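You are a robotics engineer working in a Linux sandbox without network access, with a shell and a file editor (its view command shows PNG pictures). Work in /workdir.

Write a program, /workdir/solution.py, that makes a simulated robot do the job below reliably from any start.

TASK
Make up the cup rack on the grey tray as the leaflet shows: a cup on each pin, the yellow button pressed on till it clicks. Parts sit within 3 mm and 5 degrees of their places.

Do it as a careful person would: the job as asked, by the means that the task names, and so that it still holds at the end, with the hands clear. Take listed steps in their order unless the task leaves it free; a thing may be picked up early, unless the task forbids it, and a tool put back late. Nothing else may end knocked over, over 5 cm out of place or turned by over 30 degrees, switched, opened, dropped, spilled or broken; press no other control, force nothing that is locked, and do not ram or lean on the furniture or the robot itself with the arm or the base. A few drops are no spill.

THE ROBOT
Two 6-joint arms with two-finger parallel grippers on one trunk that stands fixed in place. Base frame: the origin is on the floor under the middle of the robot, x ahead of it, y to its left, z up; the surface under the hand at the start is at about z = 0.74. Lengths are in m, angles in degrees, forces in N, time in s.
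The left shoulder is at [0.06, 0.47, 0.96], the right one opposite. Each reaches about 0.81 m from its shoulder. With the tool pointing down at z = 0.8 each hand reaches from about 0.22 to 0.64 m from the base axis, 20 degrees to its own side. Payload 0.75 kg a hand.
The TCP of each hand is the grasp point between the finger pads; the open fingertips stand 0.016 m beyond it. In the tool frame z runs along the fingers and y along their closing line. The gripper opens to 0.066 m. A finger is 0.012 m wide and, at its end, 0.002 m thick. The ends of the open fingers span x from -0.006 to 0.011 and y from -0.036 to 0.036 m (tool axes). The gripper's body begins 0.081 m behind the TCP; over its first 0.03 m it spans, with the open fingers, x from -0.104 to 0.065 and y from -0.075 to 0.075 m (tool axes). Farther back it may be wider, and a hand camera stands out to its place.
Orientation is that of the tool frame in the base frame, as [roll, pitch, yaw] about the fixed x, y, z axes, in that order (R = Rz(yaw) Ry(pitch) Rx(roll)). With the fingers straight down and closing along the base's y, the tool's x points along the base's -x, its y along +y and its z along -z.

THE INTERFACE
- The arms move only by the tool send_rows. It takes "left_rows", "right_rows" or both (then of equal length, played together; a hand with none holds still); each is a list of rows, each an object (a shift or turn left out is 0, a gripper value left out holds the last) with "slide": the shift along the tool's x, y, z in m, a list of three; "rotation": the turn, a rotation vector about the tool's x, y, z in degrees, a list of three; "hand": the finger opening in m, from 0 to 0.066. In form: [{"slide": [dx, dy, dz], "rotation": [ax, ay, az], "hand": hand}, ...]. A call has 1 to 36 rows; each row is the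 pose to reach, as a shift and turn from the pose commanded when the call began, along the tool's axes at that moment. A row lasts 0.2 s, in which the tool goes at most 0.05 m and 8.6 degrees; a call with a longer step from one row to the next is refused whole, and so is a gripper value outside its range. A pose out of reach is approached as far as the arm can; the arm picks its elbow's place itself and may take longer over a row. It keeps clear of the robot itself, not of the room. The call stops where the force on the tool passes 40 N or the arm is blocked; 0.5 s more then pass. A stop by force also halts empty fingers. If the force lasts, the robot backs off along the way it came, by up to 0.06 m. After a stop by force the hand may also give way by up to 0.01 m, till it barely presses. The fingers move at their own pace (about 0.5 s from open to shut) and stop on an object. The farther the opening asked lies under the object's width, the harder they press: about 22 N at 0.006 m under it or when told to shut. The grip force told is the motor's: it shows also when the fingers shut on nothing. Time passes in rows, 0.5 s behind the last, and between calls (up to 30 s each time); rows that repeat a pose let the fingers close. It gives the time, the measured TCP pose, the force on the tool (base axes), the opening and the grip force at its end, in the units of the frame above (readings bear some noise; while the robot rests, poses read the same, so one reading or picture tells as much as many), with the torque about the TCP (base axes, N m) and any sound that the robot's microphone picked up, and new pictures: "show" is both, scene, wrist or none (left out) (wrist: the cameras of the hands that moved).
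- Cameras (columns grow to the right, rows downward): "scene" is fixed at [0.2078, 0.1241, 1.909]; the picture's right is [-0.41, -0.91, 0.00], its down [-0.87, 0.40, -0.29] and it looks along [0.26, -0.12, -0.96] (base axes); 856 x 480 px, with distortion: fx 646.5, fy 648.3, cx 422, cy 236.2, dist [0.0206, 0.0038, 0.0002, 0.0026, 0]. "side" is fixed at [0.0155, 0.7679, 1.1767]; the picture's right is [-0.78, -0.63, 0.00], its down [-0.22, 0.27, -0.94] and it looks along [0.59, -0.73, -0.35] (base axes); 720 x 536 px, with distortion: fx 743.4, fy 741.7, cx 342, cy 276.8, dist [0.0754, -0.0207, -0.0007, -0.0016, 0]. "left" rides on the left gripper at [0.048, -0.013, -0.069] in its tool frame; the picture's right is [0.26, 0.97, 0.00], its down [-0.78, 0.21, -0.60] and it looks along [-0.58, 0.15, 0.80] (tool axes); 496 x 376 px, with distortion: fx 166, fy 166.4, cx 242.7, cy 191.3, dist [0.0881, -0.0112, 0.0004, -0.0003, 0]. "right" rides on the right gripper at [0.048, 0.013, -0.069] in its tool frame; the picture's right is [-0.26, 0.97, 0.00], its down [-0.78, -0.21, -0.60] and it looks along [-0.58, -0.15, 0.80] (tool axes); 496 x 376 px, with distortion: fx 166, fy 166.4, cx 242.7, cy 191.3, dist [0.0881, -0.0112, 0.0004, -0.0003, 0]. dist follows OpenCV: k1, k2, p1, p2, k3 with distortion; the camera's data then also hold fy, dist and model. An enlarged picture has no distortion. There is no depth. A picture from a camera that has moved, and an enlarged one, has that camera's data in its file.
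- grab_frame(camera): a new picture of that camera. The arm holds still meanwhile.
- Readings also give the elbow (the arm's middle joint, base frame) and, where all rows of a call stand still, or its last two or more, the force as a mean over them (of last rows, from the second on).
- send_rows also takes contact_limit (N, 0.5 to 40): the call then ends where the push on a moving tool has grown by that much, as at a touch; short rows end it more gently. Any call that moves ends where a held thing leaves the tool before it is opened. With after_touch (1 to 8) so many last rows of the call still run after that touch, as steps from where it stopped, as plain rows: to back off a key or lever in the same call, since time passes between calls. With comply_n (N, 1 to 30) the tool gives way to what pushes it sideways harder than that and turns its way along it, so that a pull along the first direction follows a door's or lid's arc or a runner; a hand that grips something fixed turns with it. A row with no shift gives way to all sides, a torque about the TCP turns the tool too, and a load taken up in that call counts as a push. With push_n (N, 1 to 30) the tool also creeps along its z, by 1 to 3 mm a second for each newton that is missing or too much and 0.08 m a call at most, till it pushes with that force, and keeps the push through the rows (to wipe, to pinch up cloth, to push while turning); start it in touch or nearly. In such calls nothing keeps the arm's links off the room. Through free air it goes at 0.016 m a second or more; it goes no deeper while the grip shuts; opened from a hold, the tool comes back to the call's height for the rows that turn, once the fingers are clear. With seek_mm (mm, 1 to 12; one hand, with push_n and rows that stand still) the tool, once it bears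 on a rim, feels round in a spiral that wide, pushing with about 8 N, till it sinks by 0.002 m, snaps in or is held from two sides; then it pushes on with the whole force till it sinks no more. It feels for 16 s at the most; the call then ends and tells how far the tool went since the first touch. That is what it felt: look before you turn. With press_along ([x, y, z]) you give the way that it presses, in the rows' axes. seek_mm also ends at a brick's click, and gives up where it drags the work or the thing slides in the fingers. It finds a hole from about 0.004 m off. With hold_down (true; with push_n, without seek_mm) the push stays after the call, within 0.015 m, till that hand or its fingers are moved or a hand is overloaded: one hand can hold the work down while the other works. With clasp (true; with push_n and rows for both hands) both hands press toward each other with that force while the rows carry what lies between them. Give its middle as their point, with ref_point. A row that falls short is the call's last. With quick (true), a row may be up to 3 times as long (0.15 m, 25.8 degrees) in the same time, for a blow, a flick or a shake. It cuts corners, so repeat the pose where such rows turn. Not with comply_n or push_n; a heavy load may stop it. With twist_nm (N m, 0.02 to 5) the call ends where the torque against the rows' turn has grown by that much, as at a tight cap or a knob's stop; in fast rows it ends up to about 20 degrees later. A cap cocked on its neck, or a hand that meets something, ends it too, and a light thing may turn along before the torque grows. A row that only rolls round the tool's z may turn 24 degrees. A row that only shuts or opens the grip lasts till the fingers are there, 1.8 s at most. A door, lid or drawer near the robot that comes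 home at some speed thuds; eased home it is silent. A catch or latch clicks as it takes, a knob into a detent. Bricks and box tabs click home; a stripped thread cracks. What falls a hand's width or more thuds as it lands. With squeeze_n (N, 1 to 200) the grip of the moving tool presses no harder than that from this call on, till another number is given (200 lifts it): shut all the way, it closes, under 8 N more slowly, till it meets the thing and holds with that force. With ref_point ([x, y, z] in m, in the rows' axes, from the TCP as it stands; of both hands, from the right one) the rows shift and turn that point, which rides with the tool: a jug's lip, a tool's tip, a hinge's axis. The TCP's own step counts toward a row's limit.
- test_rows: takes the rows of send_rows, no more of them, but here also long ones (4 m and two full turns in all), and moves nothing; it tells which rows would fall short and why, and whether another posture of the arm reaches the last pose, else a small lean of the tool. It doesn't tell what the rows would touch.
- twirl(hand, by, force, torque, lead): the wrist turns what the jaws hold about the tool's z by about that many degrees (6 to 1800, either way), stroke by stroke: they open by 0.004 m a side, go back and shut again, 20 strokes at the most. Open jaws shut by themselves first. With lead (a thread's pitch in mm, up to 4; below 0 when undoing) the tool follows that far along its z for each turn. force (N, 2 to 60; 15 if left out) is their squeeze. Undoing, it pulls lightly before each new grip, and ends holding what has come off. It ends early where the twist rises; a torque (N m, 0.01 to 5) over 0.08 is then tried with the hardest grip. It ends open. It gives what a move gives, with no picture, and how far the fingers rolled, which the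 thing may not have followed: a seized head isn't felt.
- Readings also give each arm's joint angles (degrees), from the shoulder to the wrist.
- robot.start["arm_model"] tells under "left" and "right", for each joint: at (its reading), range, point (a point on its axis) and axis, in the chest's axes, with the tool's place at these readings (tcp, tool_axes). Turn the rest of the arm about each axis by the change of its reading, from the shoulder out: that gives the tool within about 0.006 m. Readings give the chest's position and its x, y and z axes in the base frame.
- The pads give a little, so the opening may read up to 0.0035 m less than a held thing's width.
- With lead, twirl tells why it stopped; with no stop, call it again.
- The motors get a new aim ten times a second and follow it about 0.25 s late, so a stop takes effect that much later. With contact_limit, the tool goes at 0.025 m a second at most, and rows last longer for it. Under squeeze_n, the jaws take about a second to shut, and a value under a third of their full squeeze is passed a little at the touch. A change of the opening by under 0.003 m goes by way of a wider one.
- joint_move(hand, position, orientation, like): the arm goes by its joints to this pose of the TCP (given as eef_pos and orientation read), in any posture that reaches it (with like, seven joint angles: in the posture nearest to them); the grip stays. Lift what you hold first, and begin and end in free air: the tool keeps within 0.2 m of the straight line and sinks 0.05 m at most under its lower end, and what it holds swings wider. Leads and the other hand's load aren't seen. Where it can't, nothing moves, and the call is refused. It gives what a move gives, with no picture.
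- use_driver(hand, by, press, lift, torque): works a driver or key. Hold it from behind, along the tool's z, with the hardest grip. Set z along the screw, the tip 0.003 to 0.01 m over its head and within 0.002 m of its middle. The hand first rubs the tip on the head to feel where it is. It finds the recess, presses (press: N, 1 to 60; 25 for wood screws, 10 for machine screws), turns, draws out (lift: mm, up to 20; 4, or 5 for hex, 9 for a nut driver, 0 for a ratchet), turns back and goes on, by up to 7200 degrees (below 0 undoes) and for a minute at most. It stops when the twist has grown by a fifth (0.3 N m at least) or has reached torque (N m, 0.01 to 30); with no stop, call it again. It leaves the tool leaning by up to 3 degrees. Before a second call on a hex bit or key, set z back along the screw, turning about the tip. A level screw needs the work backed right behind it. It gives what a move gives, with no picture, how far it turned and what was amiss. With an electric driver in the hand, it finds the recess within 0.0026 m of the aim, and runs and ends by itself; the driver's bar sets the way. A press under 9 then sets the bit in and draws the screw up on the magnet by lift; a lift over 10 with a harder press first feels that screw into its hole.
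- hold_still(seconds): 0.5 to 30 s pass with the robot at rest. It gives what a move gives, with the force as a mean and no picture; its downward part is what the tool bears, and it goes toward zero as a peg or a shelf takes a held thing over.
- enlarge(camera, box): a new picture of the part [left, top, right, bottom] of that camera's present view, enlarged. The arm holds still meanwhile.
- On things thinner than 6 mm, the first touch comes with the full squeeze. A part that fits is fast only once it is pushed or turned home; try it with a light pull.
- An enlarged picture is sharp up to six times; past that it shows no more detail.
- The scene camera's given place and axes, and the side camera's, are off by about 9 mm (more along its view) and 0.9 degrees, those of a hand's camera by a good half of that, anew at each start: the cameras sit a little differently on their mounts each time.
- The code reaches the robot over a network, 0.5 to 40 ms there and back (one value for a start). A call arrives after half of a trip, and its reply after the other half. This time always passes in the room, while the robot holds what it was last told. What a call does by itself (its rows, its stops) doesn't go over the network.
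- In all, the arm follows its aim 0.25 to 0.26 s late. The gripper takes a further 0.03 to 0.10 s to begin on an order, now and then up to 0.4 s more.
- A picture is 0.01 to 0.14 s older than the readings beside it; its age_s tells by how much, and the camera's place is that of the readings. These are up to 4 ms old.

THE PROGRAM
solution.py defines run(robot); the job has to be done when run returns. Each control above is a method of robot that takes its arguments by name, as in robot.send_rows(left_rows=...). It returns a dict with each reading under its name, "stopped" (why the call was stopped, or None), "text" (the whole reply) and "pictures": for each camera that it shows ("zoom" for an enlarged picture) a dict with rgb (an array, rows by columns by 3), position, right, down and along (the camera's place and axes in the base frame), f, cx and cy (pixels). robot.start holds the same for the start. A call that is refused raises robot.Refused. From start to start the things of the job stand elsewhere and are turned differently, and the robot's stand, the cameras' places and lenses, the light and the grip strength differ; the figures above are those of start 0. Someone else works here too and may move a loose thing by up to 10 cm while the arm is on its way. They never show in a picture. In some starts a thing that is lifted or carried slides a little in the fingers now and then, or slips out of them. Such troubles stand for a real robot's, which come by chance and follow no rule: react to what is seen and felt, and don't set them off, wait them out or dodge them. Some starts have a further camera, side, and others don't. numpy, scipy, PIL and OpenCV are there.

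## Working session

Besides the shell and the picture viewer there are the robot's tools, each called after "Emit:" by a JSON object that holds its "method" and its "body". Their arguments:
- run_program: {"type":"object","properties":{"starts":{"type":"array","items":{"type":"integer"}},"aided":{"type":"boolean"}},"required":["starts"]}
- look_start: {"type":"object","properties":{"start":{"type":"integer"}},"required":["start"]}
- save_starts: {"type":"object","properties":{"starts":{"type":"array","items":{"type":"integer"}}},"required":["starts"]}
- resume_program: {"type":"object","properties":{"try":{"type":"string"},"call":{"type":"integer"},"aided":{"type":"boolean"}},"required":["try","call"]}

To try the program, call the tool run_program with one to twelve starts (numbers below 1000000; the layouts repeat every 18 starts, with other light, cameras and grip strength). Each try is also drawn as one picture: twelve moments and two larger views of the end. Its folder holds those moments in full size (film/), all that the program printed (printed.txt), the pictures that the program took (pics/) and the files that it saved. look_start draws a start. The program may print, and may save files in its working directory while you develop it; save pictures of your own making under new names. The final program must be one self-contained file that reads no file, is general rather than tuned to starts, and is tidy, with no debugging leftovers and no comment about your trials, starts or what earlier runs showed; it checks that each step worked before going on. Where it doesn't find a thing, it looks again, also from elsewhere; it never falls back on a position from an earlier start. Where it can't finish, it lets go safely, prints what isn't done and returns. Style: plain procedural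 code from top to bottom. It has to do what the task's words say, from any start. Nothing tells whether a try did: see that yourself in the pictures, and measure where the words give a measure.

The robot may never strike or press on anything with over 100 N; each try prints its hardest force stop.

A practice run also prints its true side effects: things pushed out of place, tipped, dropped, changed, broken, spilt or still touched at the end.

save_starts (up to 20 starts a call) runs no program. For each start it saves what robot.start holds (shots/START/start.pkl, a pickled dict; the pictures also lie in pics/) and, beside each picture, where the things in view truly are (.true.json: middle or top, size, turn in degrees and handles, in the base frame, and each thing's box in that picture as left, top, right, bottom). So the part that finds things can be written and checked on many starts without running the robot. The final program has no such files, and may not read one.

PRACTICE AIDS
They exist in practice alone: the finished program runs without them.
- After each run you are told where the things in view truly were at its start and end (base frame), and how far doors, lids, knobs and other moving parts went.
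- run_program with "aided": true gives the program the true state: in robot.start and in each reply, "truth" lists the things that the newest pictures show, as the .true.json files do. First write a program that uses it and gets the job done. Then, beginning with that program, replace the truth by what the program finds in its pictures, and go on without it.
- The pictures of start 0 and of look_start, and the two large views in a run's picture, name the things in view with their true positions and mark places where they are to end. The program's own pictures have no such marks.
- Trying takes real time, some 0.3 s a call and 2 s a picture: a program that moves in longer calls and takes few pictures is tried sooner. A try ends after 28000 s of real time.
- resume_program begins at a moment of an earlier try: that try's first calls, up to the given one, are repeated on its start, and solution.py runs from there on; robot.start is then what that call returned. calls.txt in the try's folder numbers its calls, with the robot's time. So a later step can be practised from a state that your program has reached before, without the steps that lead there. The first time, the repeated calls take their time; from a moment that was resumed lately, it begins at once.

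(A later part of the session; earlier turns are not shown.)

Emit:
{"method": "run_program", "body": {"starts": [504,505,507,509,510,511,512,513,516,519,520,521]}}

```text
start 504: the program ran to its end; ended at 913 s after 706 calls; force stops 0; side effects: none; picture: runs/064_start504/film.png
truly, at the start (base frame, m): rack bar middle [0.618, 0.089, 0.749], turned -88.0 degrees; mandrel pin middle [0.433, -0.244, 0.824], turned -80.0 degrees; trimmed cup middle [0.619, 0.333, 0.784], turned -4.0 degrees; mandrel pin middle [0.492, -0.233, 0.824], turned -80.0 degrees; trimmed cup middle [0.392, 0.236, 0.784], turned -3.0 degrees; mandrel pin middle [0.551, -0.222, 0.824], turned -80.0 degrees; trimmed cup middle [0.505, 0.319, 0.784], turned 114.0 degrees; mandrel pin middle [0.473, -0.297, 0.824], turned -80.0 degrees; trimmed cup middle [0.401, 0.347, 0.784], turned 14.0 degrees; mandrel pin middle [0.532, -0.287, 0.824], turned -80.0 degrees; trimmed cup middle [0.57, 0.406, 0.784], turned 164.0 degrees; lot button middle [0.628, -0.202, 0.748], turned -2.0 degrees; pin block middle [0.497, -0.262, 0.755], turned -80.0 degrees; grey set-up tray middle [0.488, 0.01, 0.761], turned -90.0 degrees; core plate middle [0.443, -0.58, 0.749], turned -90.0 degrees; stripper plate middle [0.538, -0.58, 0.745], turned -90.0 degrees
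truly, at the end (base frame, m): rack bar middle [0.488, 0.009, 0.769], turned -90.0 degrees; mandrel pin middle [0.488, -0.131, 0.832], turned -70.0 degrees; trimmed cup middle [0.488, 0.15, 0.863], turned -26.0 degrees; mandrel pin middle [0.488, -0.061, 0.832], turned -37.0 degrees; trimmed cup middle [0.488, 0.009, 0.863], turned -74.0 degrees; mandrel pin middle [0.488, 0.009, 0.832], turned -39.0 degrees; trimmed cup middle [0.488, -0.061, 0.863], turned 149.0 degrees; mandrel pin middle [0.488, 0.15, 0.832], turned -48.0 degrees; trimmed cup middle [0.488, 0.079, 0.863], turned -38.0 degrees; mandrel pin middle [0.488, 0.079, 0.832], turned -28.0 degrees; trimmed cup middle [0.487, -0.131, 0.863], turned 94.0 degrees; lot button middle [0.442, 0.115, 0.766], turned 119.0 degrees; brown mailer right front ear middle [0.376, 0.925, 0.741], turned to -0.0 degrees (shut 90.0, open 0.0)
truly, parts that move: brown mailer right front ear turns from 90 (shut) to 0 (open) degrees: -0 at the start, -0 to -0 on the way, -0 at the end

start 505: the program ran to its end; ended at 679 s after 528 calls; force stops 0; side effects: none; picture: runs/064_start505/film.png
truly, at the start (base frame, m): rack bar middle [0.628, -0.213, 0.749], turned -96.0 degrees; mandrel pin middle [0.4, -0.465, 0.824], turned -64.0 degrees; trimmed cup middle [0.573, 0.107, 0.784], turned 28.0 degrees; mandrel pin middle [0.453, -0.438, 0.824], turned -64.0 degrees; trimmed cup middle [0.299, -0.189, 0.784], turned 160.0 degrees; mandrel pin middle [0.507, -0.411, 0.824], turned -64.0 degrees; trimmed cup middle [0.289, 0.182, 0.784], turned -46.0 degrees; mandrel pin middle [0.453, -0.505, 0.824], turned -64.0 degrees; trimmed cup middle [0.463, 0.203, 0.784], turned -133.0 degrees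; mandrel pin middle [0.507, -0.478, 0.824], turned -64.0 degrees; trimmed cup middle [0.656, 0.112, 0.784], turned -98.0 degrees; lot button middle [0.332, -0.333, 0.748], turned 128.0 degrees; grey set-up tray middle [0.488, -0.14, 0.761], turned -90.0 degrees; pin block middle [0.467, -0.465, 0.755], turned -64.0 degrees
truly, at the end (base frame, m): rack bar middle [0.488, -0.139, 0.769], turned -90.0 degrees; mandrel pin middle [0.488, -0.28, 0.832], turned -41.0 degrees; trimmed cup middle [0.488, -0.07, 0.863], turned -17.0 degrees; mandrel pin middle [0.487, -0.139, 0.832], turned -62.0 degrees; trimmed cup middle [0.488, -0.279, 0.863], turned 112.0 degrees; mandrel pin middle [0.488, 0.001, 0.832], turned -10.0 degrees; trimmed cup middle [0.489, -0.21, 0.863], turned -47.0 degrees; mandrel pin middle [0.488, -0.209, 0.832], turned -53.0 degrees; trimmed cup middle [0.488, -0.14, 0.863], turned -133.0 degrees; mandrel pin middle [0.487, -0.069, 0.832], turned 3.0 degrees; trimmed cup middle [0.487, 0.002, 0.863], turned -116.0 degrees; lot button middle [0.442, -0.035, 0.766], turned 111.0 degrees; brown mailer right front ear middle [0.376, 0.775, 0.741], turned to -0.0 degrees (shut 90.0, open 0.0); brown mailer front wall middle [0.375, 0.89, 0.741], turned to 0.0 degrees (shut 90.0, open 0.0); core plate middle [0.443, -0.73, 0.749], turned -90.0 degrees
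truly, parts that move: brown mailer right front ear turns from 90 (shut) to 0 (open) degrees: -0 at the start, -0 to -0 on the way, -0 at the end; brown mailer front wall turns from 90 (shut) to 0 (open) degrees: 0 at the start, 0 to 0 on the way, 0 at the end

start 507: the program ran to its end; ended at 830 s after 638 calls; force stops 0; side effects: none; picture: runs/064_start507/film.png
truly, at the start (base frame, m): rack bar middle [0.657, -0.104, 0.749], turned -91.0 degrees; mandrel pin middle [0.461, -0.327, 0.824], turned -99.0 degrees; trimmed cup middle [0.454, 0.318, 0.784], turned 88.0 degrees; mandrel pin middle [0.52, -0.337, 0.824], turned -99.0 degrees; trimmed cup middle [0.242, 0.151, 0.784], turned -106.0 degrees; mandrel pin middle [0.579, -0.346, 0.824], turned -99.0 degrees; trimmed cup middle [0.695, 0.211, 0.784], turned -166.0 degrees; mandrel pin middle [0.481, -0.391, 0.824], turned -99.0 degrees; trimmed cup middle [0.585, 0.185, 0.784], turned 179.0 degrees; mandrel pin middle [0.54, -0.401, 0.824], turned -99.0 degrees; trimmed cup middle [0.654, 0.114, 0.784], turned 83.0 degrees; lot button middle [0.441, -0.471, 0.748], turned -52.0 degrees; grey set-up tray middle [0.488, -0.09, 0.761], turned -90.0 degrees; pin block middle [0.515, -0.366, 0.755], turned -99.0 degrees; core plate middle [0.443, -0.68, 0.749], turned -90.0 degrees
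truly, at the end (base frame, m): rack bar middle [0.487, -0.091, 0.769], turned -90.0 degrees; mandrel pin middle [0.487, -0.231, 0.832], turned -88.0 degrees; trimmed cup middle [0.486, -0.092, 0.863], turned 66.0 degrees; mandrel pin middle [0.487, -0.091, 0.832], turned -52.0 degrees; trimmed cup middle [0.487, -0.231, 0.863], turned 162.0 degrees; mandrel pin middle [0.487, 0.049, 0.832], turned -38.0 degrees; trimmed cup middle [0.487, -0.022, 0.863], turned 144.0 degrees; mandrel pin middle [0.487, -0.161, 0.832], turned -94.0 degrees; trimmed cup middle [0.487, -0.161, 0.863], turned 169.0 degrees; mandrel pin middle [0.487, -0.021, 0.832], turned -39.0 degrees; trimmed cup middle [0.486, 0.05, 0.863], turned 68.0 degrees; lot button middle [0.442, 0.015, 0.766], turned -31.0 degrees; brown mailer right front ear middle [0.376, 0.825, 0.741], turned to -0.0 degrees (shut 90.0, open 0.0); brown mailer front wall middle [0.375, 0.94, 0.741], turned to 0.0 degrees (shut 90.0, open 0.0); core plate middle [0.443, -0.68, 0.749], turned -90.0 degrees
truly, parts that move: brown mailer right front ear turns from 90 (shut) to 0 (open) degrees: -0 at the start, -0 to -0 on the way, -0 at the end; brown mailer front wall turns from 90 (shut) to 0 (open) degrees: 0 at the start, 0 to 0 on the way, 0 at the end; brown mailer right inner wall turns from 90 (shut) to 0 (open) degrees: 0 at the start, 0 to 0 on the way, 0 at the end

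start 509: the program ran to its end; ended at 871 s after 667 calls; force stops 0; side effects: none; picture: runs/064_start509/film.png
truly, at the start (base frame, m): rack bar middle [0.625, 0.072, 0.749], turned -92.0 degrees; mandrel pin middle [0.507, -0.23, 0.824], turned -121.0 degrees; trimmed cup middle [0.664, 0.358, 0.784], turned -37.0 degrees; mandrel pin middle [0.558, -0.261, 0.824], turned -121.0 degrees; trimmed cup middle [0.58, 0.426, 0.784], turned -80.0 degrees; mandrel pin middle [0.609, -0.292, 0.824], turned -121.0 degrees; trimmed cup middle [0.451, 0.327, 0.784], turned -86.0 degrees; mandrel pin middle [0.501, -0.296, 0.824], turned -121.0 degrees; trimmed cup middle [0.527, 0.329, 0.784], turned -174.0 degrees; mandrel pin middle [0.552, -0.328, 0.824], turned -121.0 degrees; trimmed cup middle [0.307, 0.366, 0.784], turned 175.0 degrees; lot button middle [0.383, -0.173, 0.748], turned -121.0 degrees; grey set-up tray middle [0.488, 0.01, 0.761], turned -90.0 degrees; mould base middle [0.488, -0.83, 0.805], turned -90.0 degrees; core plate middle [0.443, -0.58, 0.749], turned -90.0 degrees; stripper plate middle [0.538, -0.58, 0.745], turned -90.0 degrees
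truly, at the end (base frame, m): rack bar middle [0.488, 0.011, 0.769], turned -90.0 degrees; mandrel pin middle [0.487, 0.081, 0.832], turned -72.0 degrees; trimmed cup middle [0.487, -0.13, 0.863], turned -109.0 degrees; mandrel pin middle [0.488, -0.06, 0.832], turned -79.0 degrees; trimmed cup middle [0.488, 0.151, 0.863], turned -112.0 degrees; mandrel pin middle [0.488, 0.01, 0.832], turned -83.0 degrees; trimmed cup middle [0.488, -0.06, 0.863], turned -111.0 degrees; mandrel pin middle [0.488, 0.151, 0.832], turned -89.0 degrees; trimmed cup middle [0.487, 0.081, 0.863], turned 120.0 degrees; mandrel pin middle [0.488, -0.13, 0.832], turned -101.0 degrees; trimmed cup middle [0.488, 0.01, 0.863], turned -138.0 degrees; lot button middle [0.442, 0.115, 0.766], turned -40.0 degrees; brown mailer right front ear middle [0.376, 0.925, 0.741], turned to -0.0 degrees (shut 90.0, open 0.0)
truly, parts that move: brown mailer right front ear turns from 90 (shut) to 0 (open) degrees: -0 at the start, -0 to -0 on the way, -0 at the end; brown mailer right inner wall turns from 90 (shut) to 0 (open) degrees: 0 at the start, 0 to 0 on the way, 0 at the end

start 510: the program ran to its end; ended at 773 s after 582 calls; force stops 2, the hardest at 40 N; side effects: none; picture: runs/064_start510/film.png
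truly, at the start (base frame, m): rack bar middle [0.668, -0.135, 0.749], turned -96.0 degrees; mandrel pin middle [0.533, -0.407, 0.824], turned -62.0 degrees; trimmed cup middle [0.365, -0.056, 0.784], turned 116.0 degrees; mandrel pin middle [0.586, -0.379, 0.824], turned -62.0 degrees; trimmed cup middle [0.46, 0.304, 0.784], turned -116.0 degrees; mandrel pin middle [0.639, -0.351, 0.824], turned -62.0 degrees; trimmed cup middle [0.474, 0.202, 0.784], turned -106.0 degrees; mandrel pin middle [0.587, -0.446, 0.824], turned -62.0 degrees; trimmed cup middle [0.561, 0.235, 0.784], turned -85.0 degrees; mandrel pin middle [0.64, -0.418, 0.824], turned -62.0 degrees; trimmed cup middle [0.343, 0.07, 0.784], turned 67.0 degrees; lot button middle [0.439, -0.327, 0.748], turned 140.0 degrees; grey set-up tray middle [0.538, -0.09, 0.761], turned -90.0 degrees; pin block middle [0.6, -0.405, 0.755], turned -62.0 degrees; core plate middle [0.493, -0.68, 0.749], turned -90.0 degrees
truly, at the end (base frame, m): rack bar middle [0.537, -0.091, 0.769], turned -90.0 degrees; mandrel pin middle [0.537, -0.231, 0.832], turned -45.0 degrees; trimmed cup middle [0.536, -0.231, 0.863], turned 89.0 degrees; mandrel pin middle [0.537, -0.091, 0.832], turned -13.0 degrees; trimmed cup middle [0.537, -0.021, 0.863], turned 137.0 degrees; mandrel pin middle [0.537, -0.021, 0.832], turned -61.0 degrees; trimmed cup middle [0.537, -0.091, 0.863], turned -102.0 degrees; mandrel pin middle [0.537, -0.16, 0.832], turned -55.0 degrees; trimmed cup middle [0.537, 0.049, 0.863], turned -114.0 degrees; mandrel pin middle [0.538, 0.049, 0.832], turned -32.0 degrees; trimmed cup middle [0.537, -0.16, 0.863], turned 80.0 degrees; lot button middle [0.492, 0.015, 0.766], turned -171.0 degrees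; brown mailer right front ear middle [0.426, 0.825, 0.741], turned to -0.0 degrees (shut 90.0, open 0.0)
truly, parts that move: brown mailer right front ear turns from 90 (shut) to 0 (open) degrees: -0 at the start, -0 to -0 on the way, -0 at the end

start 511: the program ran to its end; ended at 871 s after 684 calls; force stops 0; side effects: none; picture: runs/064_start511/film.png
truly, at the start (base frame, m): rack bar middle [0.618, -0.09, 0.749], turned -99.0 degrees; mandrel pin middle [0.562, -0.358, 0.824], turned -115.0 degrees; trimmed cup middle [0.34, 0.117, 0.784], turned -83.0 degrees; mandrel pin middle [0.617, -0.383, 0.824], turned -115.0 degrees; trimmed cup middle [0.727, 0.196, 0.784], turned 28.0 degrees; mandrel pin middle [0.671, -0.408, 0.824], turned -115.0 degrees; trimmed cup middle [0.483, 0.377, 0.784], turned 66.0 degrees; mandrel pin middle [0.565, -0.425, 0.824], turned -115.0 degrees; trimmed cup middle [0.482, 0.273, 0.784], turned 19.0 degrees; mandrel pin middle [0.619, -0.45, 0.824], turned -115.0 degrees; trimmed cup middle [0.601, 0.198, 0.784], turned -78.0 degrees; lot button middle [0.345, -0.227, 0.748], turned 71.0 degrees; grey set-up tray middle [0.488, -0.09, 0.761], turned -90.0 degrees; pin block middle [0.604, -0.41, 0.755], turned -115.0 degrees
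truly, at the end (base frame, m): rack bar middle [0.487, -0.091, 0.769], turned -90.0 degrees; mandrel pin middle [0.487, -0.161, 0.832], turned -113.0 degrees; trimmed cup middle [0.486, -0.231, 0.863], turned -118.0 degrees; mandrel pin middle [0.487, 0.049, 0.832], turned -74.0 degrees; trimmed cup middle [0.487, -0.02, 0.863], turned -20.0 degrees; mandrel pin middle [0.487, -0.021, 0.832], turned -59.0 degrees; trimmed cup middle [0.487, 0.05, 0.863], turned 34.0 degrees; mandrel pin middle [0.487, -0.231, 0.832], turned -94.0 degrees; trimmed cup middle [0.487, -0.09, 0.863], turned -5.0 degrees; mandrel pin middle [0.487, -0.09, 0.832], turned -108.0 degrees; trimmed cup middle [0.487, -0.161, 0.863], turned -92.0 degrees; lot button middle [0.442, 0.015, 0.766], turned 135.0 degrees; brown mailer right front ear middle [0.376, 0.825, 0.741], turned to -0.0 degrees (shut 90.0, open 0.0); brown mailer front wall middle [0.375, 0.94, 0.741], turned to 0.0 degrees (shut 90.0, open 0.0)
truly, parts that move: brown mailer right front ear turns from 90 (shut) to 0 (open) degrees: -0 at the start, -0 to -0 on the way, -0 at the end; brown mailer front wall turns from 90 (shut) to 0 (open) degrees: 0 at the start, 0 to 0 on the way, 0 at the end; brown mailer right inner wall turns from 90 (shut) to 0 (open) degrees: 0 at the start, 0 to 0 on the way, 0 at the end; brown mailer right wall top turns from 90 (shut) to 0 (open) degrees: 0 at the start, 0 to 0 on the way, 0 at the end

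start 512: the program ran to its end; ended at 803 s after 602 calls; force stops 0; side effects: none; picture: runs/064_start512/film.png
truly, at the start (base frame, m): rack bar middle [0.641, 0.253, 0.749], turned 90.0 degrees; mandrel pin middle [0.395, -0.239, 0.824], turned -95.0 degrees; trimmed cup middle [0.495, 0.378, 0.784], turned -179.0 degrees; mandrel pin middle [0.455, -0.244, 0.824], turned -95.0 degrees; trimmed cup middle [0.426, 0.369, 0.784], turned -106.0 degrees; mandrel pin middle [0.515, -0.249, 0.824], turned -95.0 degrees; trimmed cup middle [0.318, -0.027, 0.784], turned 116.0 degrees; mandrel pin middle [0.42, -0.301, 0.824], turned -95.0 degrees; trimmed cup middle [0.631, 0.02, 0.784], turned -136.0 degrees; mandrel pin middle [0.48, -0.306, 0.824], turned -95.0 degrees; trimmed cup middle [0.339, 0.29, 0.784], turned -125.0 degrees; lot button middle [0.674, -0.173, 0.748], turned 61.0 degrees; grey set-up tray middle [0.488, 0.01, 0.761], turned -90.0 degrees; pin block middle [0.452, -0.274, 0.755], turned -95.0 degrees
truly, at the end (base frame, m): rack bar middle [0.487, 0.011, 0.769], turned 90.0 degrees; mandrel pin middle [0.487, -0.129, 0.832], turned -89.0 degrees; trimmed cup middle [0.487, -0.059, 0.863], turned 50.0 degrees; mandrel pin middle [0.487, 0.081, 0.832], turned -45.0 degrees; trimmed cup middle [0.488, 0.081, 0.863], turned -164.0 degrees; mandrel pin middle [0.487, 0.011, 0.832], turned -58.0 degrees; trimmed cup middle [0.488, -0.129, 0.863], turned 94.0 degrees; mandrel pin middle [0.487, 0.151, 0.832], turned -66.0 degrees; trimmed cup middle [0.487, 0.152, 0.863], turned -82.0 degrees; mandrel pin middle [0.487, -0.059, 0.832], turned -51.0 degrees; trimmed cup middle [0.487, 0.011, 0.863], turned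 163.0 degrees; lot button middle [0.442, 0.115, 0.766], turned 76.0 degrees; brown mailer right front ear middle [0.376, 0.925, 0.741], turned to -0.0 degrees (shut 90.0, open 0.0)
truly, parts that move: brown mailer right front ear turns from 90 (shut) to 0 (open) degrees: -0 at the start, -0 to -0 on the way, -0 at the end

start 513: the program ran to its end; ended at 843 s after 640 calls; force stops 0; side effects: none; picture: runs/064_start513/film.png
truly, at the start (base frame, m): rack bar middle [0.621, 0.071, 0.749], turned 81.0 degrees; mandrel pin middle [0.508, -0.231, 0.824], turned -105.0 degrees; trimmed cup middle [0.436, 0.308, 0.784], turned 68.0 degrees; mandrel pin middle [0.566, -0.247, 0.824], turned -105.0 degrees; trimmed cup middle [0.513, 0.439, 0.784], turned 160.0 degrees; mandrel pin middle [0.624, -0.263, 0.824], turned -105.0 degrees; trimmed cup middle [0.529, 0.296, 0.784], turned -45.0 degrees; mandrel pin middle [0.521, -0.297, 0.824], turned -105.0 degrees; trimmed cup middle [0.557, 0.369, 0.784], turned 85.0 degrees; mandrel pin middle [0.579, -0.313, 0.824], turned -105.0 degrees; trimmed cup middle [0.357, 0.187, 0.784], turned -167.0 degrees; lot button middle [0.599, -0.39, 0.748], turned -109.0 degrees; grey set-up tray middle [0.488, 0.01, 0.761], turned -90.0 degrees; mould base middle [0.488, -0.83, 0.805], turned -90.0 degrees; core plate middle [0.443, -0.58, 0.749], turned -90.0 degrees; stripper plate middle [0.538, -0.58, 0.745], turned -90.0 degrees
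truly, at the end (base frame, m): rack bar middle [0.488, 0.01, 0.769], turned 90.0 degrees; mandrel pin middle [0.488, -0.13, 0.832], turned -95.0 degrees; trimmed cup middle [0.487, 0.08, 0.863], turned 12.0 degrees; mandrel pin middle [0.488, 0.08, 0.832], turned -59.0 degrees; trimmed cup middle [0.486, 0.151, 0.863], turned 127.0 degrees; mandrel pin middle [0.488, 0.009, 0.832], turned -60.0 degrees; trimmed cup middle [0.488, -0.061, 0.863], turned -91.0 degrees; mandrel pin middle [0.487, 0.15, 0.832], turned -68.0 degrees; trimmed cup middle [0.488, 0.01, 0.863], turned 37.0 degrees; mandrel pin middle [0.488, -0.061, 0.832], turned -58.0 degrees; trimmed cup middle [0.487, -0.131, 0.863], turned 165.0 degrees; lot button middle [0.442, 0.115, 0.766], turned -115.0 degrees; brown mailer right front ear middle [0.376, 0.925, 0.741], turned to -0.0 degrees (shut 90.0, open 0.0)
truly, parts that move: brown mailer right front ear turns from 90 (shut) to 0 (open) degrees: -0 at the start, -0 to -0 on the way, -0 at the end; brown mailer right inner wall turns from 90 (shut) to 0 (open) degrees: 0 at the start, 0 to 0 on the way, 0 at the end

start 516: the program ran to its end; ended at 846 s after 662 calls; force stops 0; side effects: none; picture: runs/064_start516/film.png
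truly, at the start (base frame, m): rack bar middle [0.657, 0.232, 0.749], turned 86.0 degrees; mandrel pin middle [0.433, -0.223, 0.824], turned -97.0 degrees; trimmed cup middle [0.308, 0.3, 0.784], turned -116.0 degrees; mandrel pin middle [0.492, -0.23, 0.824], turned -97.0 degrees; trimmed cup middle [0.283, 0.083, 0.784], turned -147.0 degrees; mandrel pin middle [0.552, -0.237, 0.824], turned -97.0 degrees; trimmed cup middle [0.457, 0.271, 0.784], turned 179.0 degrees; mandrel pin middle [0.456, -0.286, 0.824], turned -97.0 degrees; trimmed cup middle [0.322, 0.413, 0.784], turned -29.0 degrees; mandrel pin middle [0.515, -0.293, 0.824], turned -97.0 degrees; trimmed cup middle [0.379, 0.119, 0.784], turned 78.0 degrees; lot button middle [0.464, -0.38, 0.748], turned -75.0 degrees; grey set-up tray middle [0.488, 0.01, 0.761], turned -90.0 degrees; pin block middle [0.489, -0.26, 0.755], turned -97.0 degrees
truly, at the end (base frame, m): rack bar middle [0.488, 0.011, 0.769], turned 90.0 degrees; mandrel pin middle [0.488, -0.129, 0.832], turned -91.0 degrees; trimmed cup middle [0.487, -0.058, 0.863], turned 128.0 degrees; mandrel pin middle [0.488, -0.059, 0.832], turned -59.0 degrees; trimmed cup middle [0.489, -0.129, 0.863], turned -175.0 degrees; mandrel pin middle [0.488, 0.01, 0.832], turned -112.0 degrees; trimmed cup middle [0.488, 0.081, 0.863], turned 132.0 degrees; mandrel pin middle [0.488, 0.151, 0.832], turned -68.0 degrees; trimmed cup middle [0.489, 0.01, 0.863], turned -149.0 degrees; mandrel pin middle [0.488, 0.08, 0.832], turned -92.0 degrees; trimmed cup middle [0.487, 0.151, 0.863], turned 95.0 degrees; lot button middle [0.442, 0.115, 0.766], turned 10.0 degrees; brown mailer right front ear middle [0.376, 0.925, 0.741], turned to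 -0.0 degrees (shut 90.0, open 0.0)
truly, parts that move: brown mailer right front ear turns from 90 (shut) to 0 (open) degrees: -0 at the start, -0 to -0 on the way, -0 at the end

start 519: the program ran to its end; ended at 960 s after 714 calls; force stops 0; side effects: none; picture: runs/064_start519/film.png
truly, at the start (base frame, m): rack bar middle [0.631, -0.083, 0.749], turned -92.0 degrees; mandrel pin middle [0.43, -0.366, 0.824], turned -120.0 degrees; trimmed cup middle [0.499, 0.386, 0.784], turned -47.0 degrees; mandrel pin middle [0.482, -0.396, 0.824], turned -120.0 degrees; trimmed cup middle [0.522, 0.22, 0.784], turned -130.0 degrees; mandrel pin middle [0.534, -0.426, 0.824], turned -120.0 degrees; trimmed cup middle [0.398, 0.271, 0.784], turned -52.0 degrees; mandrel pin middle [0.426, -0.433, 0.824], turned -120.0 degrees; trimmed cup middle [0.337, -0.007, 0.784], turned 97.0 degrees; mandrel pin middle [0.478, -0.463, 0.824], turned -120.0 degrees; trimmed cup middle [0.643, 0.143, 0.784], turned -123.0 degrees; lot button middle [0.309, -0.208, 0.748], turned -170.0 degrees; pin block middle [0.467, -0.422, 0.755], turned -120.0 degrees; grey set-up tray middle [0.488, -0.09, 0.761], turned -90.0 degrees; core plate middle [0.443, -0.68, 0.749], turned -90.0 degrees; leaflet middle [0.795, -0.188, 0.873], turned -89.0 degrees
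truly, at the end (base frame, m): rack bar middle [0.488, -0.091, 0.769], turned -90.0 degrees; mandrel pin middle [0.488, -0.161, 0.832], turned -122.0 degrees; trimmed cup middle [0.487, -0.091, 0.863], turned -72.0 degrees; mandrel pin middle [0.487, -0.021, 0.832], turned -59.0 degrees; trimmed cup middle [0.487, -0.162, 0.863], turned 162.0 degrees; mandrel pin middle [0.487, 0.049, 0.832], turned -127.0 degrees; trimmed cup middle [0.487, 0.049, 0.863], turned -36.0 degrees; mandrel pin middle [0.488, -0.231, 0.832], turned -97.0 degrees; trimmed cup middle [0.487, -0.232, 0.863], turned 63.0 degrees; mandrel pin middle [0.487, -0.091, 0.832], turned -111.0 degrees; trimmed cup middle [0.487, -0.021, 0.863], turned -165.0 degrees; lot button middle [0.442, 0.015, 0.766], turned 166.0 degrees; brown mailer right front ear middle [0.376, 0.825, 0.741], turned to -0.0 degrees (shut 90.0, open 0.0); brown mailer front wall middle [0.375, 0.94, 0.741], turned to 0.0 degrees (shut 90.0, open 0.0)
truly, parts that move: brown mailer right front ear turns from 90 (shut) to 0 (open) degrees: -0 at the start, -0 to -0 on the way, -0 at the end; brown mailer front wall turns from 90 (shut) to 0 (open) degrees: 0 at the start, 0 to 0 on the way, 0 at the end; brown mailer right inner wall turns from 90 (shut) to 0 (open) degrees: 0 at the start, 0 to 0 on the way, 0 at the end; brown mailer right wall top turns from 90 (shut) to 0 (open) degrees: 0 at the start, 0 to 0 on the way, 0 at the end

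start 520: the program ran to its end; ended at 720 s after 550 calls; force stops 0; side effects: none; picture: runs/064_start520/film.png
truly, at the start (base frame, m): rack bar middle [0.614, -0.084, 0.749], turned -88.0 degrees; mandrel pin middle [0.534, -0.401, 0.824], turned -109.0 degrees; trimmed cup middle [0.284, -0.108, 0.784], turned -140.0 degrees; mandrel pin middle [0.591, -0.421, 0.824], turned -109.0 degrees; trimmed cup middle [0.354, 0.232, 0.784], turned -32.0 degrees; mandrel pin middle [0.647, -0.441, 0.824], turned -109.0 degrees; trimmed cup middle [0.582, 0.267, 0.784], turned 75.0 degrees; mandrel pin middle [0.543, -0.468, 0.824], turned -109.0 degrees; trimmed cup middle [0.497, 0.121, 0.784], turned 116.0 degrees; mandrel pin middle [0.599, -0.488, 0.824], turned -109.0 degrees; trimmed cup middle [0.373, 0.001, 0.784], turned 131.0 degrees; lot button middle [0.361, -0.268, 0.748], turned -135.0 degrees; grey set-up tray middle [0.488, -0.14, 0.761], turned -90.0 degrees; pin block middle [0.581, -0.449, 0.755], turned -109.0 degrees
truly, at the end (base frame, m): rack bar middle [0.487, -0.141, 0.769], turned -90.0 degrees; mandrel pin middle [0.487, -0.281, 0.832], turned -92.0 degrees; trimmed cup middle [0.487, -0.211, 0.863], turned -130.0 degrees; mandrel pin middle [0.487, -0.141, 0.832], turned -107.0 degrees; trimmed cup middle [0.487, -0.001, 0.863], turned -121.0 degrees; mandrel pin middle [0.487, -0.001, 0.832], turned -50.0 degrees; trimmed cup middle [0.487, -0.141, 0.863], turned 64.0 degrees; mandrel pin middle [0.487, -0.211, 0.832], turned -100.0 degrees; trimmed cup middle [0.486, -0.071, 0.863], turned 72.0 degrees; mandrel pin middle [0.487, -0.071, 0.832], turned -40.0 degrees; trimmed cup middle [0.485, -0.281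, 0.863], turned 99.0 degrees; lot button middle [0.442, -0.035, 0.766], turned -156.0 degrees; brown mailer right front ear middle [0.376, 0.775, 0.741], turned to -0.0 degrees (shut 90.0, open 0.0); brown mailer front wall middle [0.375, 0.89, 0.741], turned to 0.0 degrees (shut 90.0, open 0.0); core plate middle [0.443, -0.73, 0.749], turned -90.0 degrees
truly, parts that move: brown mailer right front ear turns from 90 (shut) to 0 (open) degrees: -0 at the start, -0 to -0 on the way, -0 at the end; brown mailer front wall turns from 90 (shut) to 0 (open) degrees: 0 at the start, 0 to 0 on the way, 0 at the end; brown mailer right outer wall turns from 90 (shut) to 0 (open) degrees: -0 at the start, -0 to -0 on the way, -0 at the end; brown mailer right wall top turns from 90 (shut) to 0 (open) degrees: 0 at the start, 0 to 0 on the way, 0 at the end

start 521: the program ran to its end; ended at 849 s after 637 calls; force stops 0; side effects: none; picture: runs/064_start521/film.png
truly, at the start (base frame, m): rack bar middle [0.695, 0.19, 0.749], turned -85.0 degrees; mandrel pin middle [0.469, -0.093, 0.824], turned -87.0 degrees; trimmed cup middle [0.639, 0.517, 0.784], turned 20.0 degrees; mandrel pin middle [0.529, -0.09, 0.824], turned -87.0 degrees; trimmed cup middle [0.521, 0.525, 0.784], turned 48.0 degrees; mandrel pin middle [0.589, -0.088, 0.824], turned -87.0 degrees; trimmed cup middle [0.373, 0.131, 0.784], turned 52.0 degrees; mandrel pin middle [0.502, -0.152, 0.824], turned -87.0 degrees; trimmed cup middle [0.278, 0.284, 0.784], turned -21.0 degrees; mandrel pin middle [0.562, -0.149, 0.824], turned -87.0 degrees; trimmed cup middle [0.641, 0.427, 0.784], turned -13.0 degrees; lot button middle [0.523, -0.278, 0.748], turned 7.0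 degrees; grey set-up tray middle [0.538, 0.16, 0.761], turned -90.0 degrees; pin block middle [0.531, -0.12, 0.755], turned -87.0 degrees; core plate middle [0.493, -0.43, 0.749], turned -90.0 degrees
truly, at the end (base frame, m): rack bar middle [0.538, 0.16, 0.769], turned -90.0 degrees; mandrel pin middle [0.537, 0.3, 0.832], turned -40.0 degrees; trimmed cup middle [0.537, 0.161, 0.863], turned -62.0 degrees; mandrel pin middle [0.537, 0.23, 0.832], turned -3.0 degrees; trimmed cup middle [0.538, 0.3, 0.863], turned 22.0 degrees; mandrel pin middle [0.538, 0.02, 0.832], turned -79.0 degrees; trimmed cup middle [0.538, 0.231, 0.863], turned 20.0 degrees; mandrel pin middle [0.538, 0.16, 0.832], turned -24.0 degrees; trimmed cup middle [0.537, 0.021, 0.863], turned 37.0 degrees; mandrel pin middle [0.538, 0.09, 0.832], turned -50.0 degrees; trimmed cup middle [0.537, 0.09, 0.863], turned -70.0 degrees; lot button middle [0.492, 0.265, 0.766], turned 83.0 degrees
```

```bash
cd /workdir && cmp solution.py dev/solution_063.py && echo same && wc -l solution.py && grep -nE "open\(|pickle|truth|imwrite|np\.save|\.json" solution.py | head; ls runs | grep '^064' ; ls runs/064_start510; cat runs/064_start510/printed.txt | head -20; grep -niE "stop|force" runs/064_start510/calls.txt | head -20; wc -l runs/064_start510/calls.txt
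```

```text
same
2037 solution.py
064_start504
064_start505
064_start507
064_start509
064_start510
064_start511
064_start512
064_start513
064_start516
064_start519
064_start520
064_start521
calls.txt
film
film.png
pics
printed.txt
solution.py
582 runs/064_start510/calls.txt
```

View /workdir/runs/064_start510/film.png

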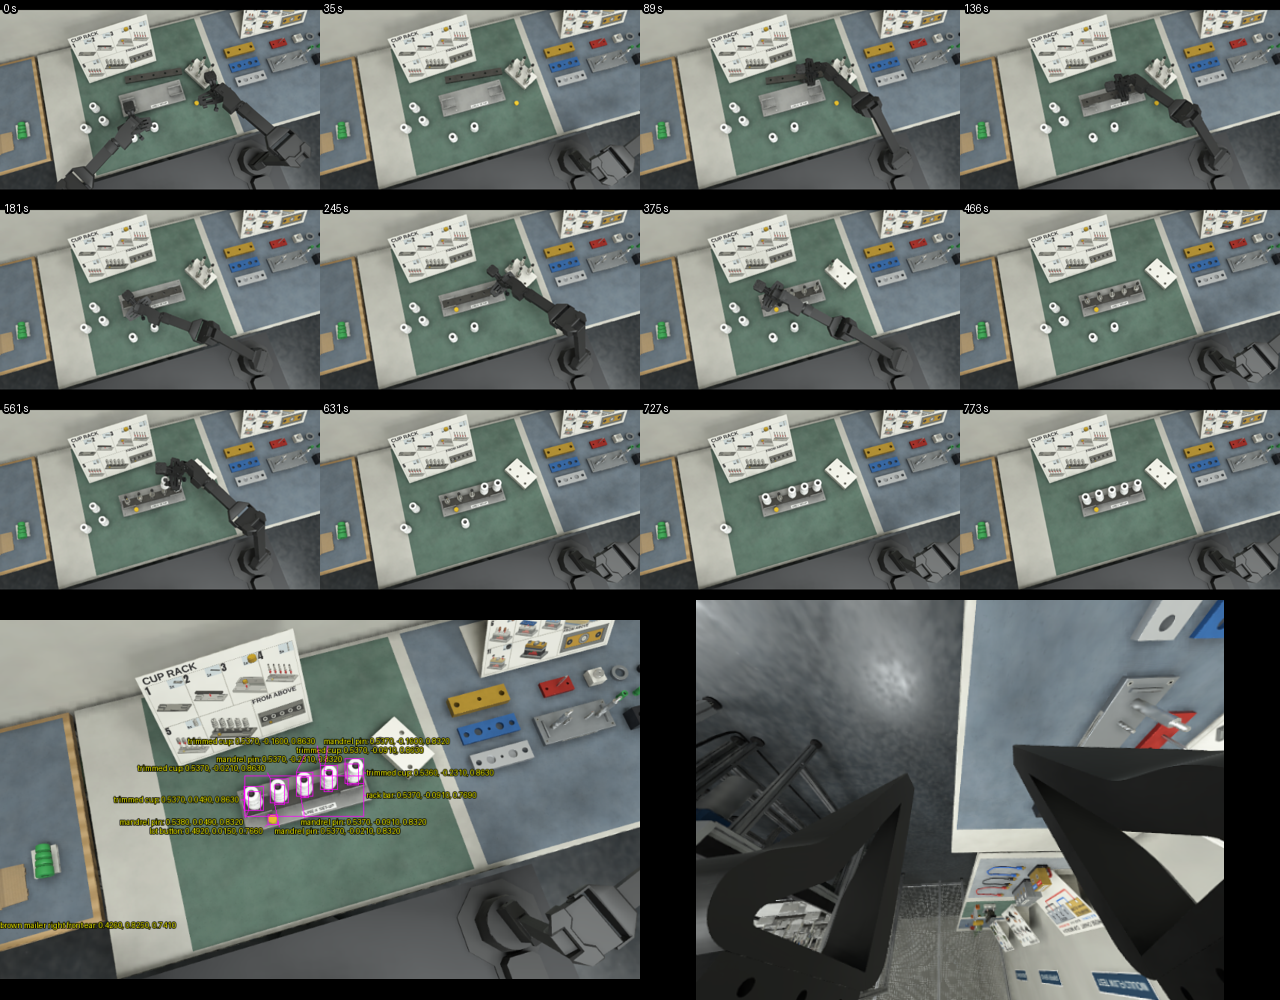

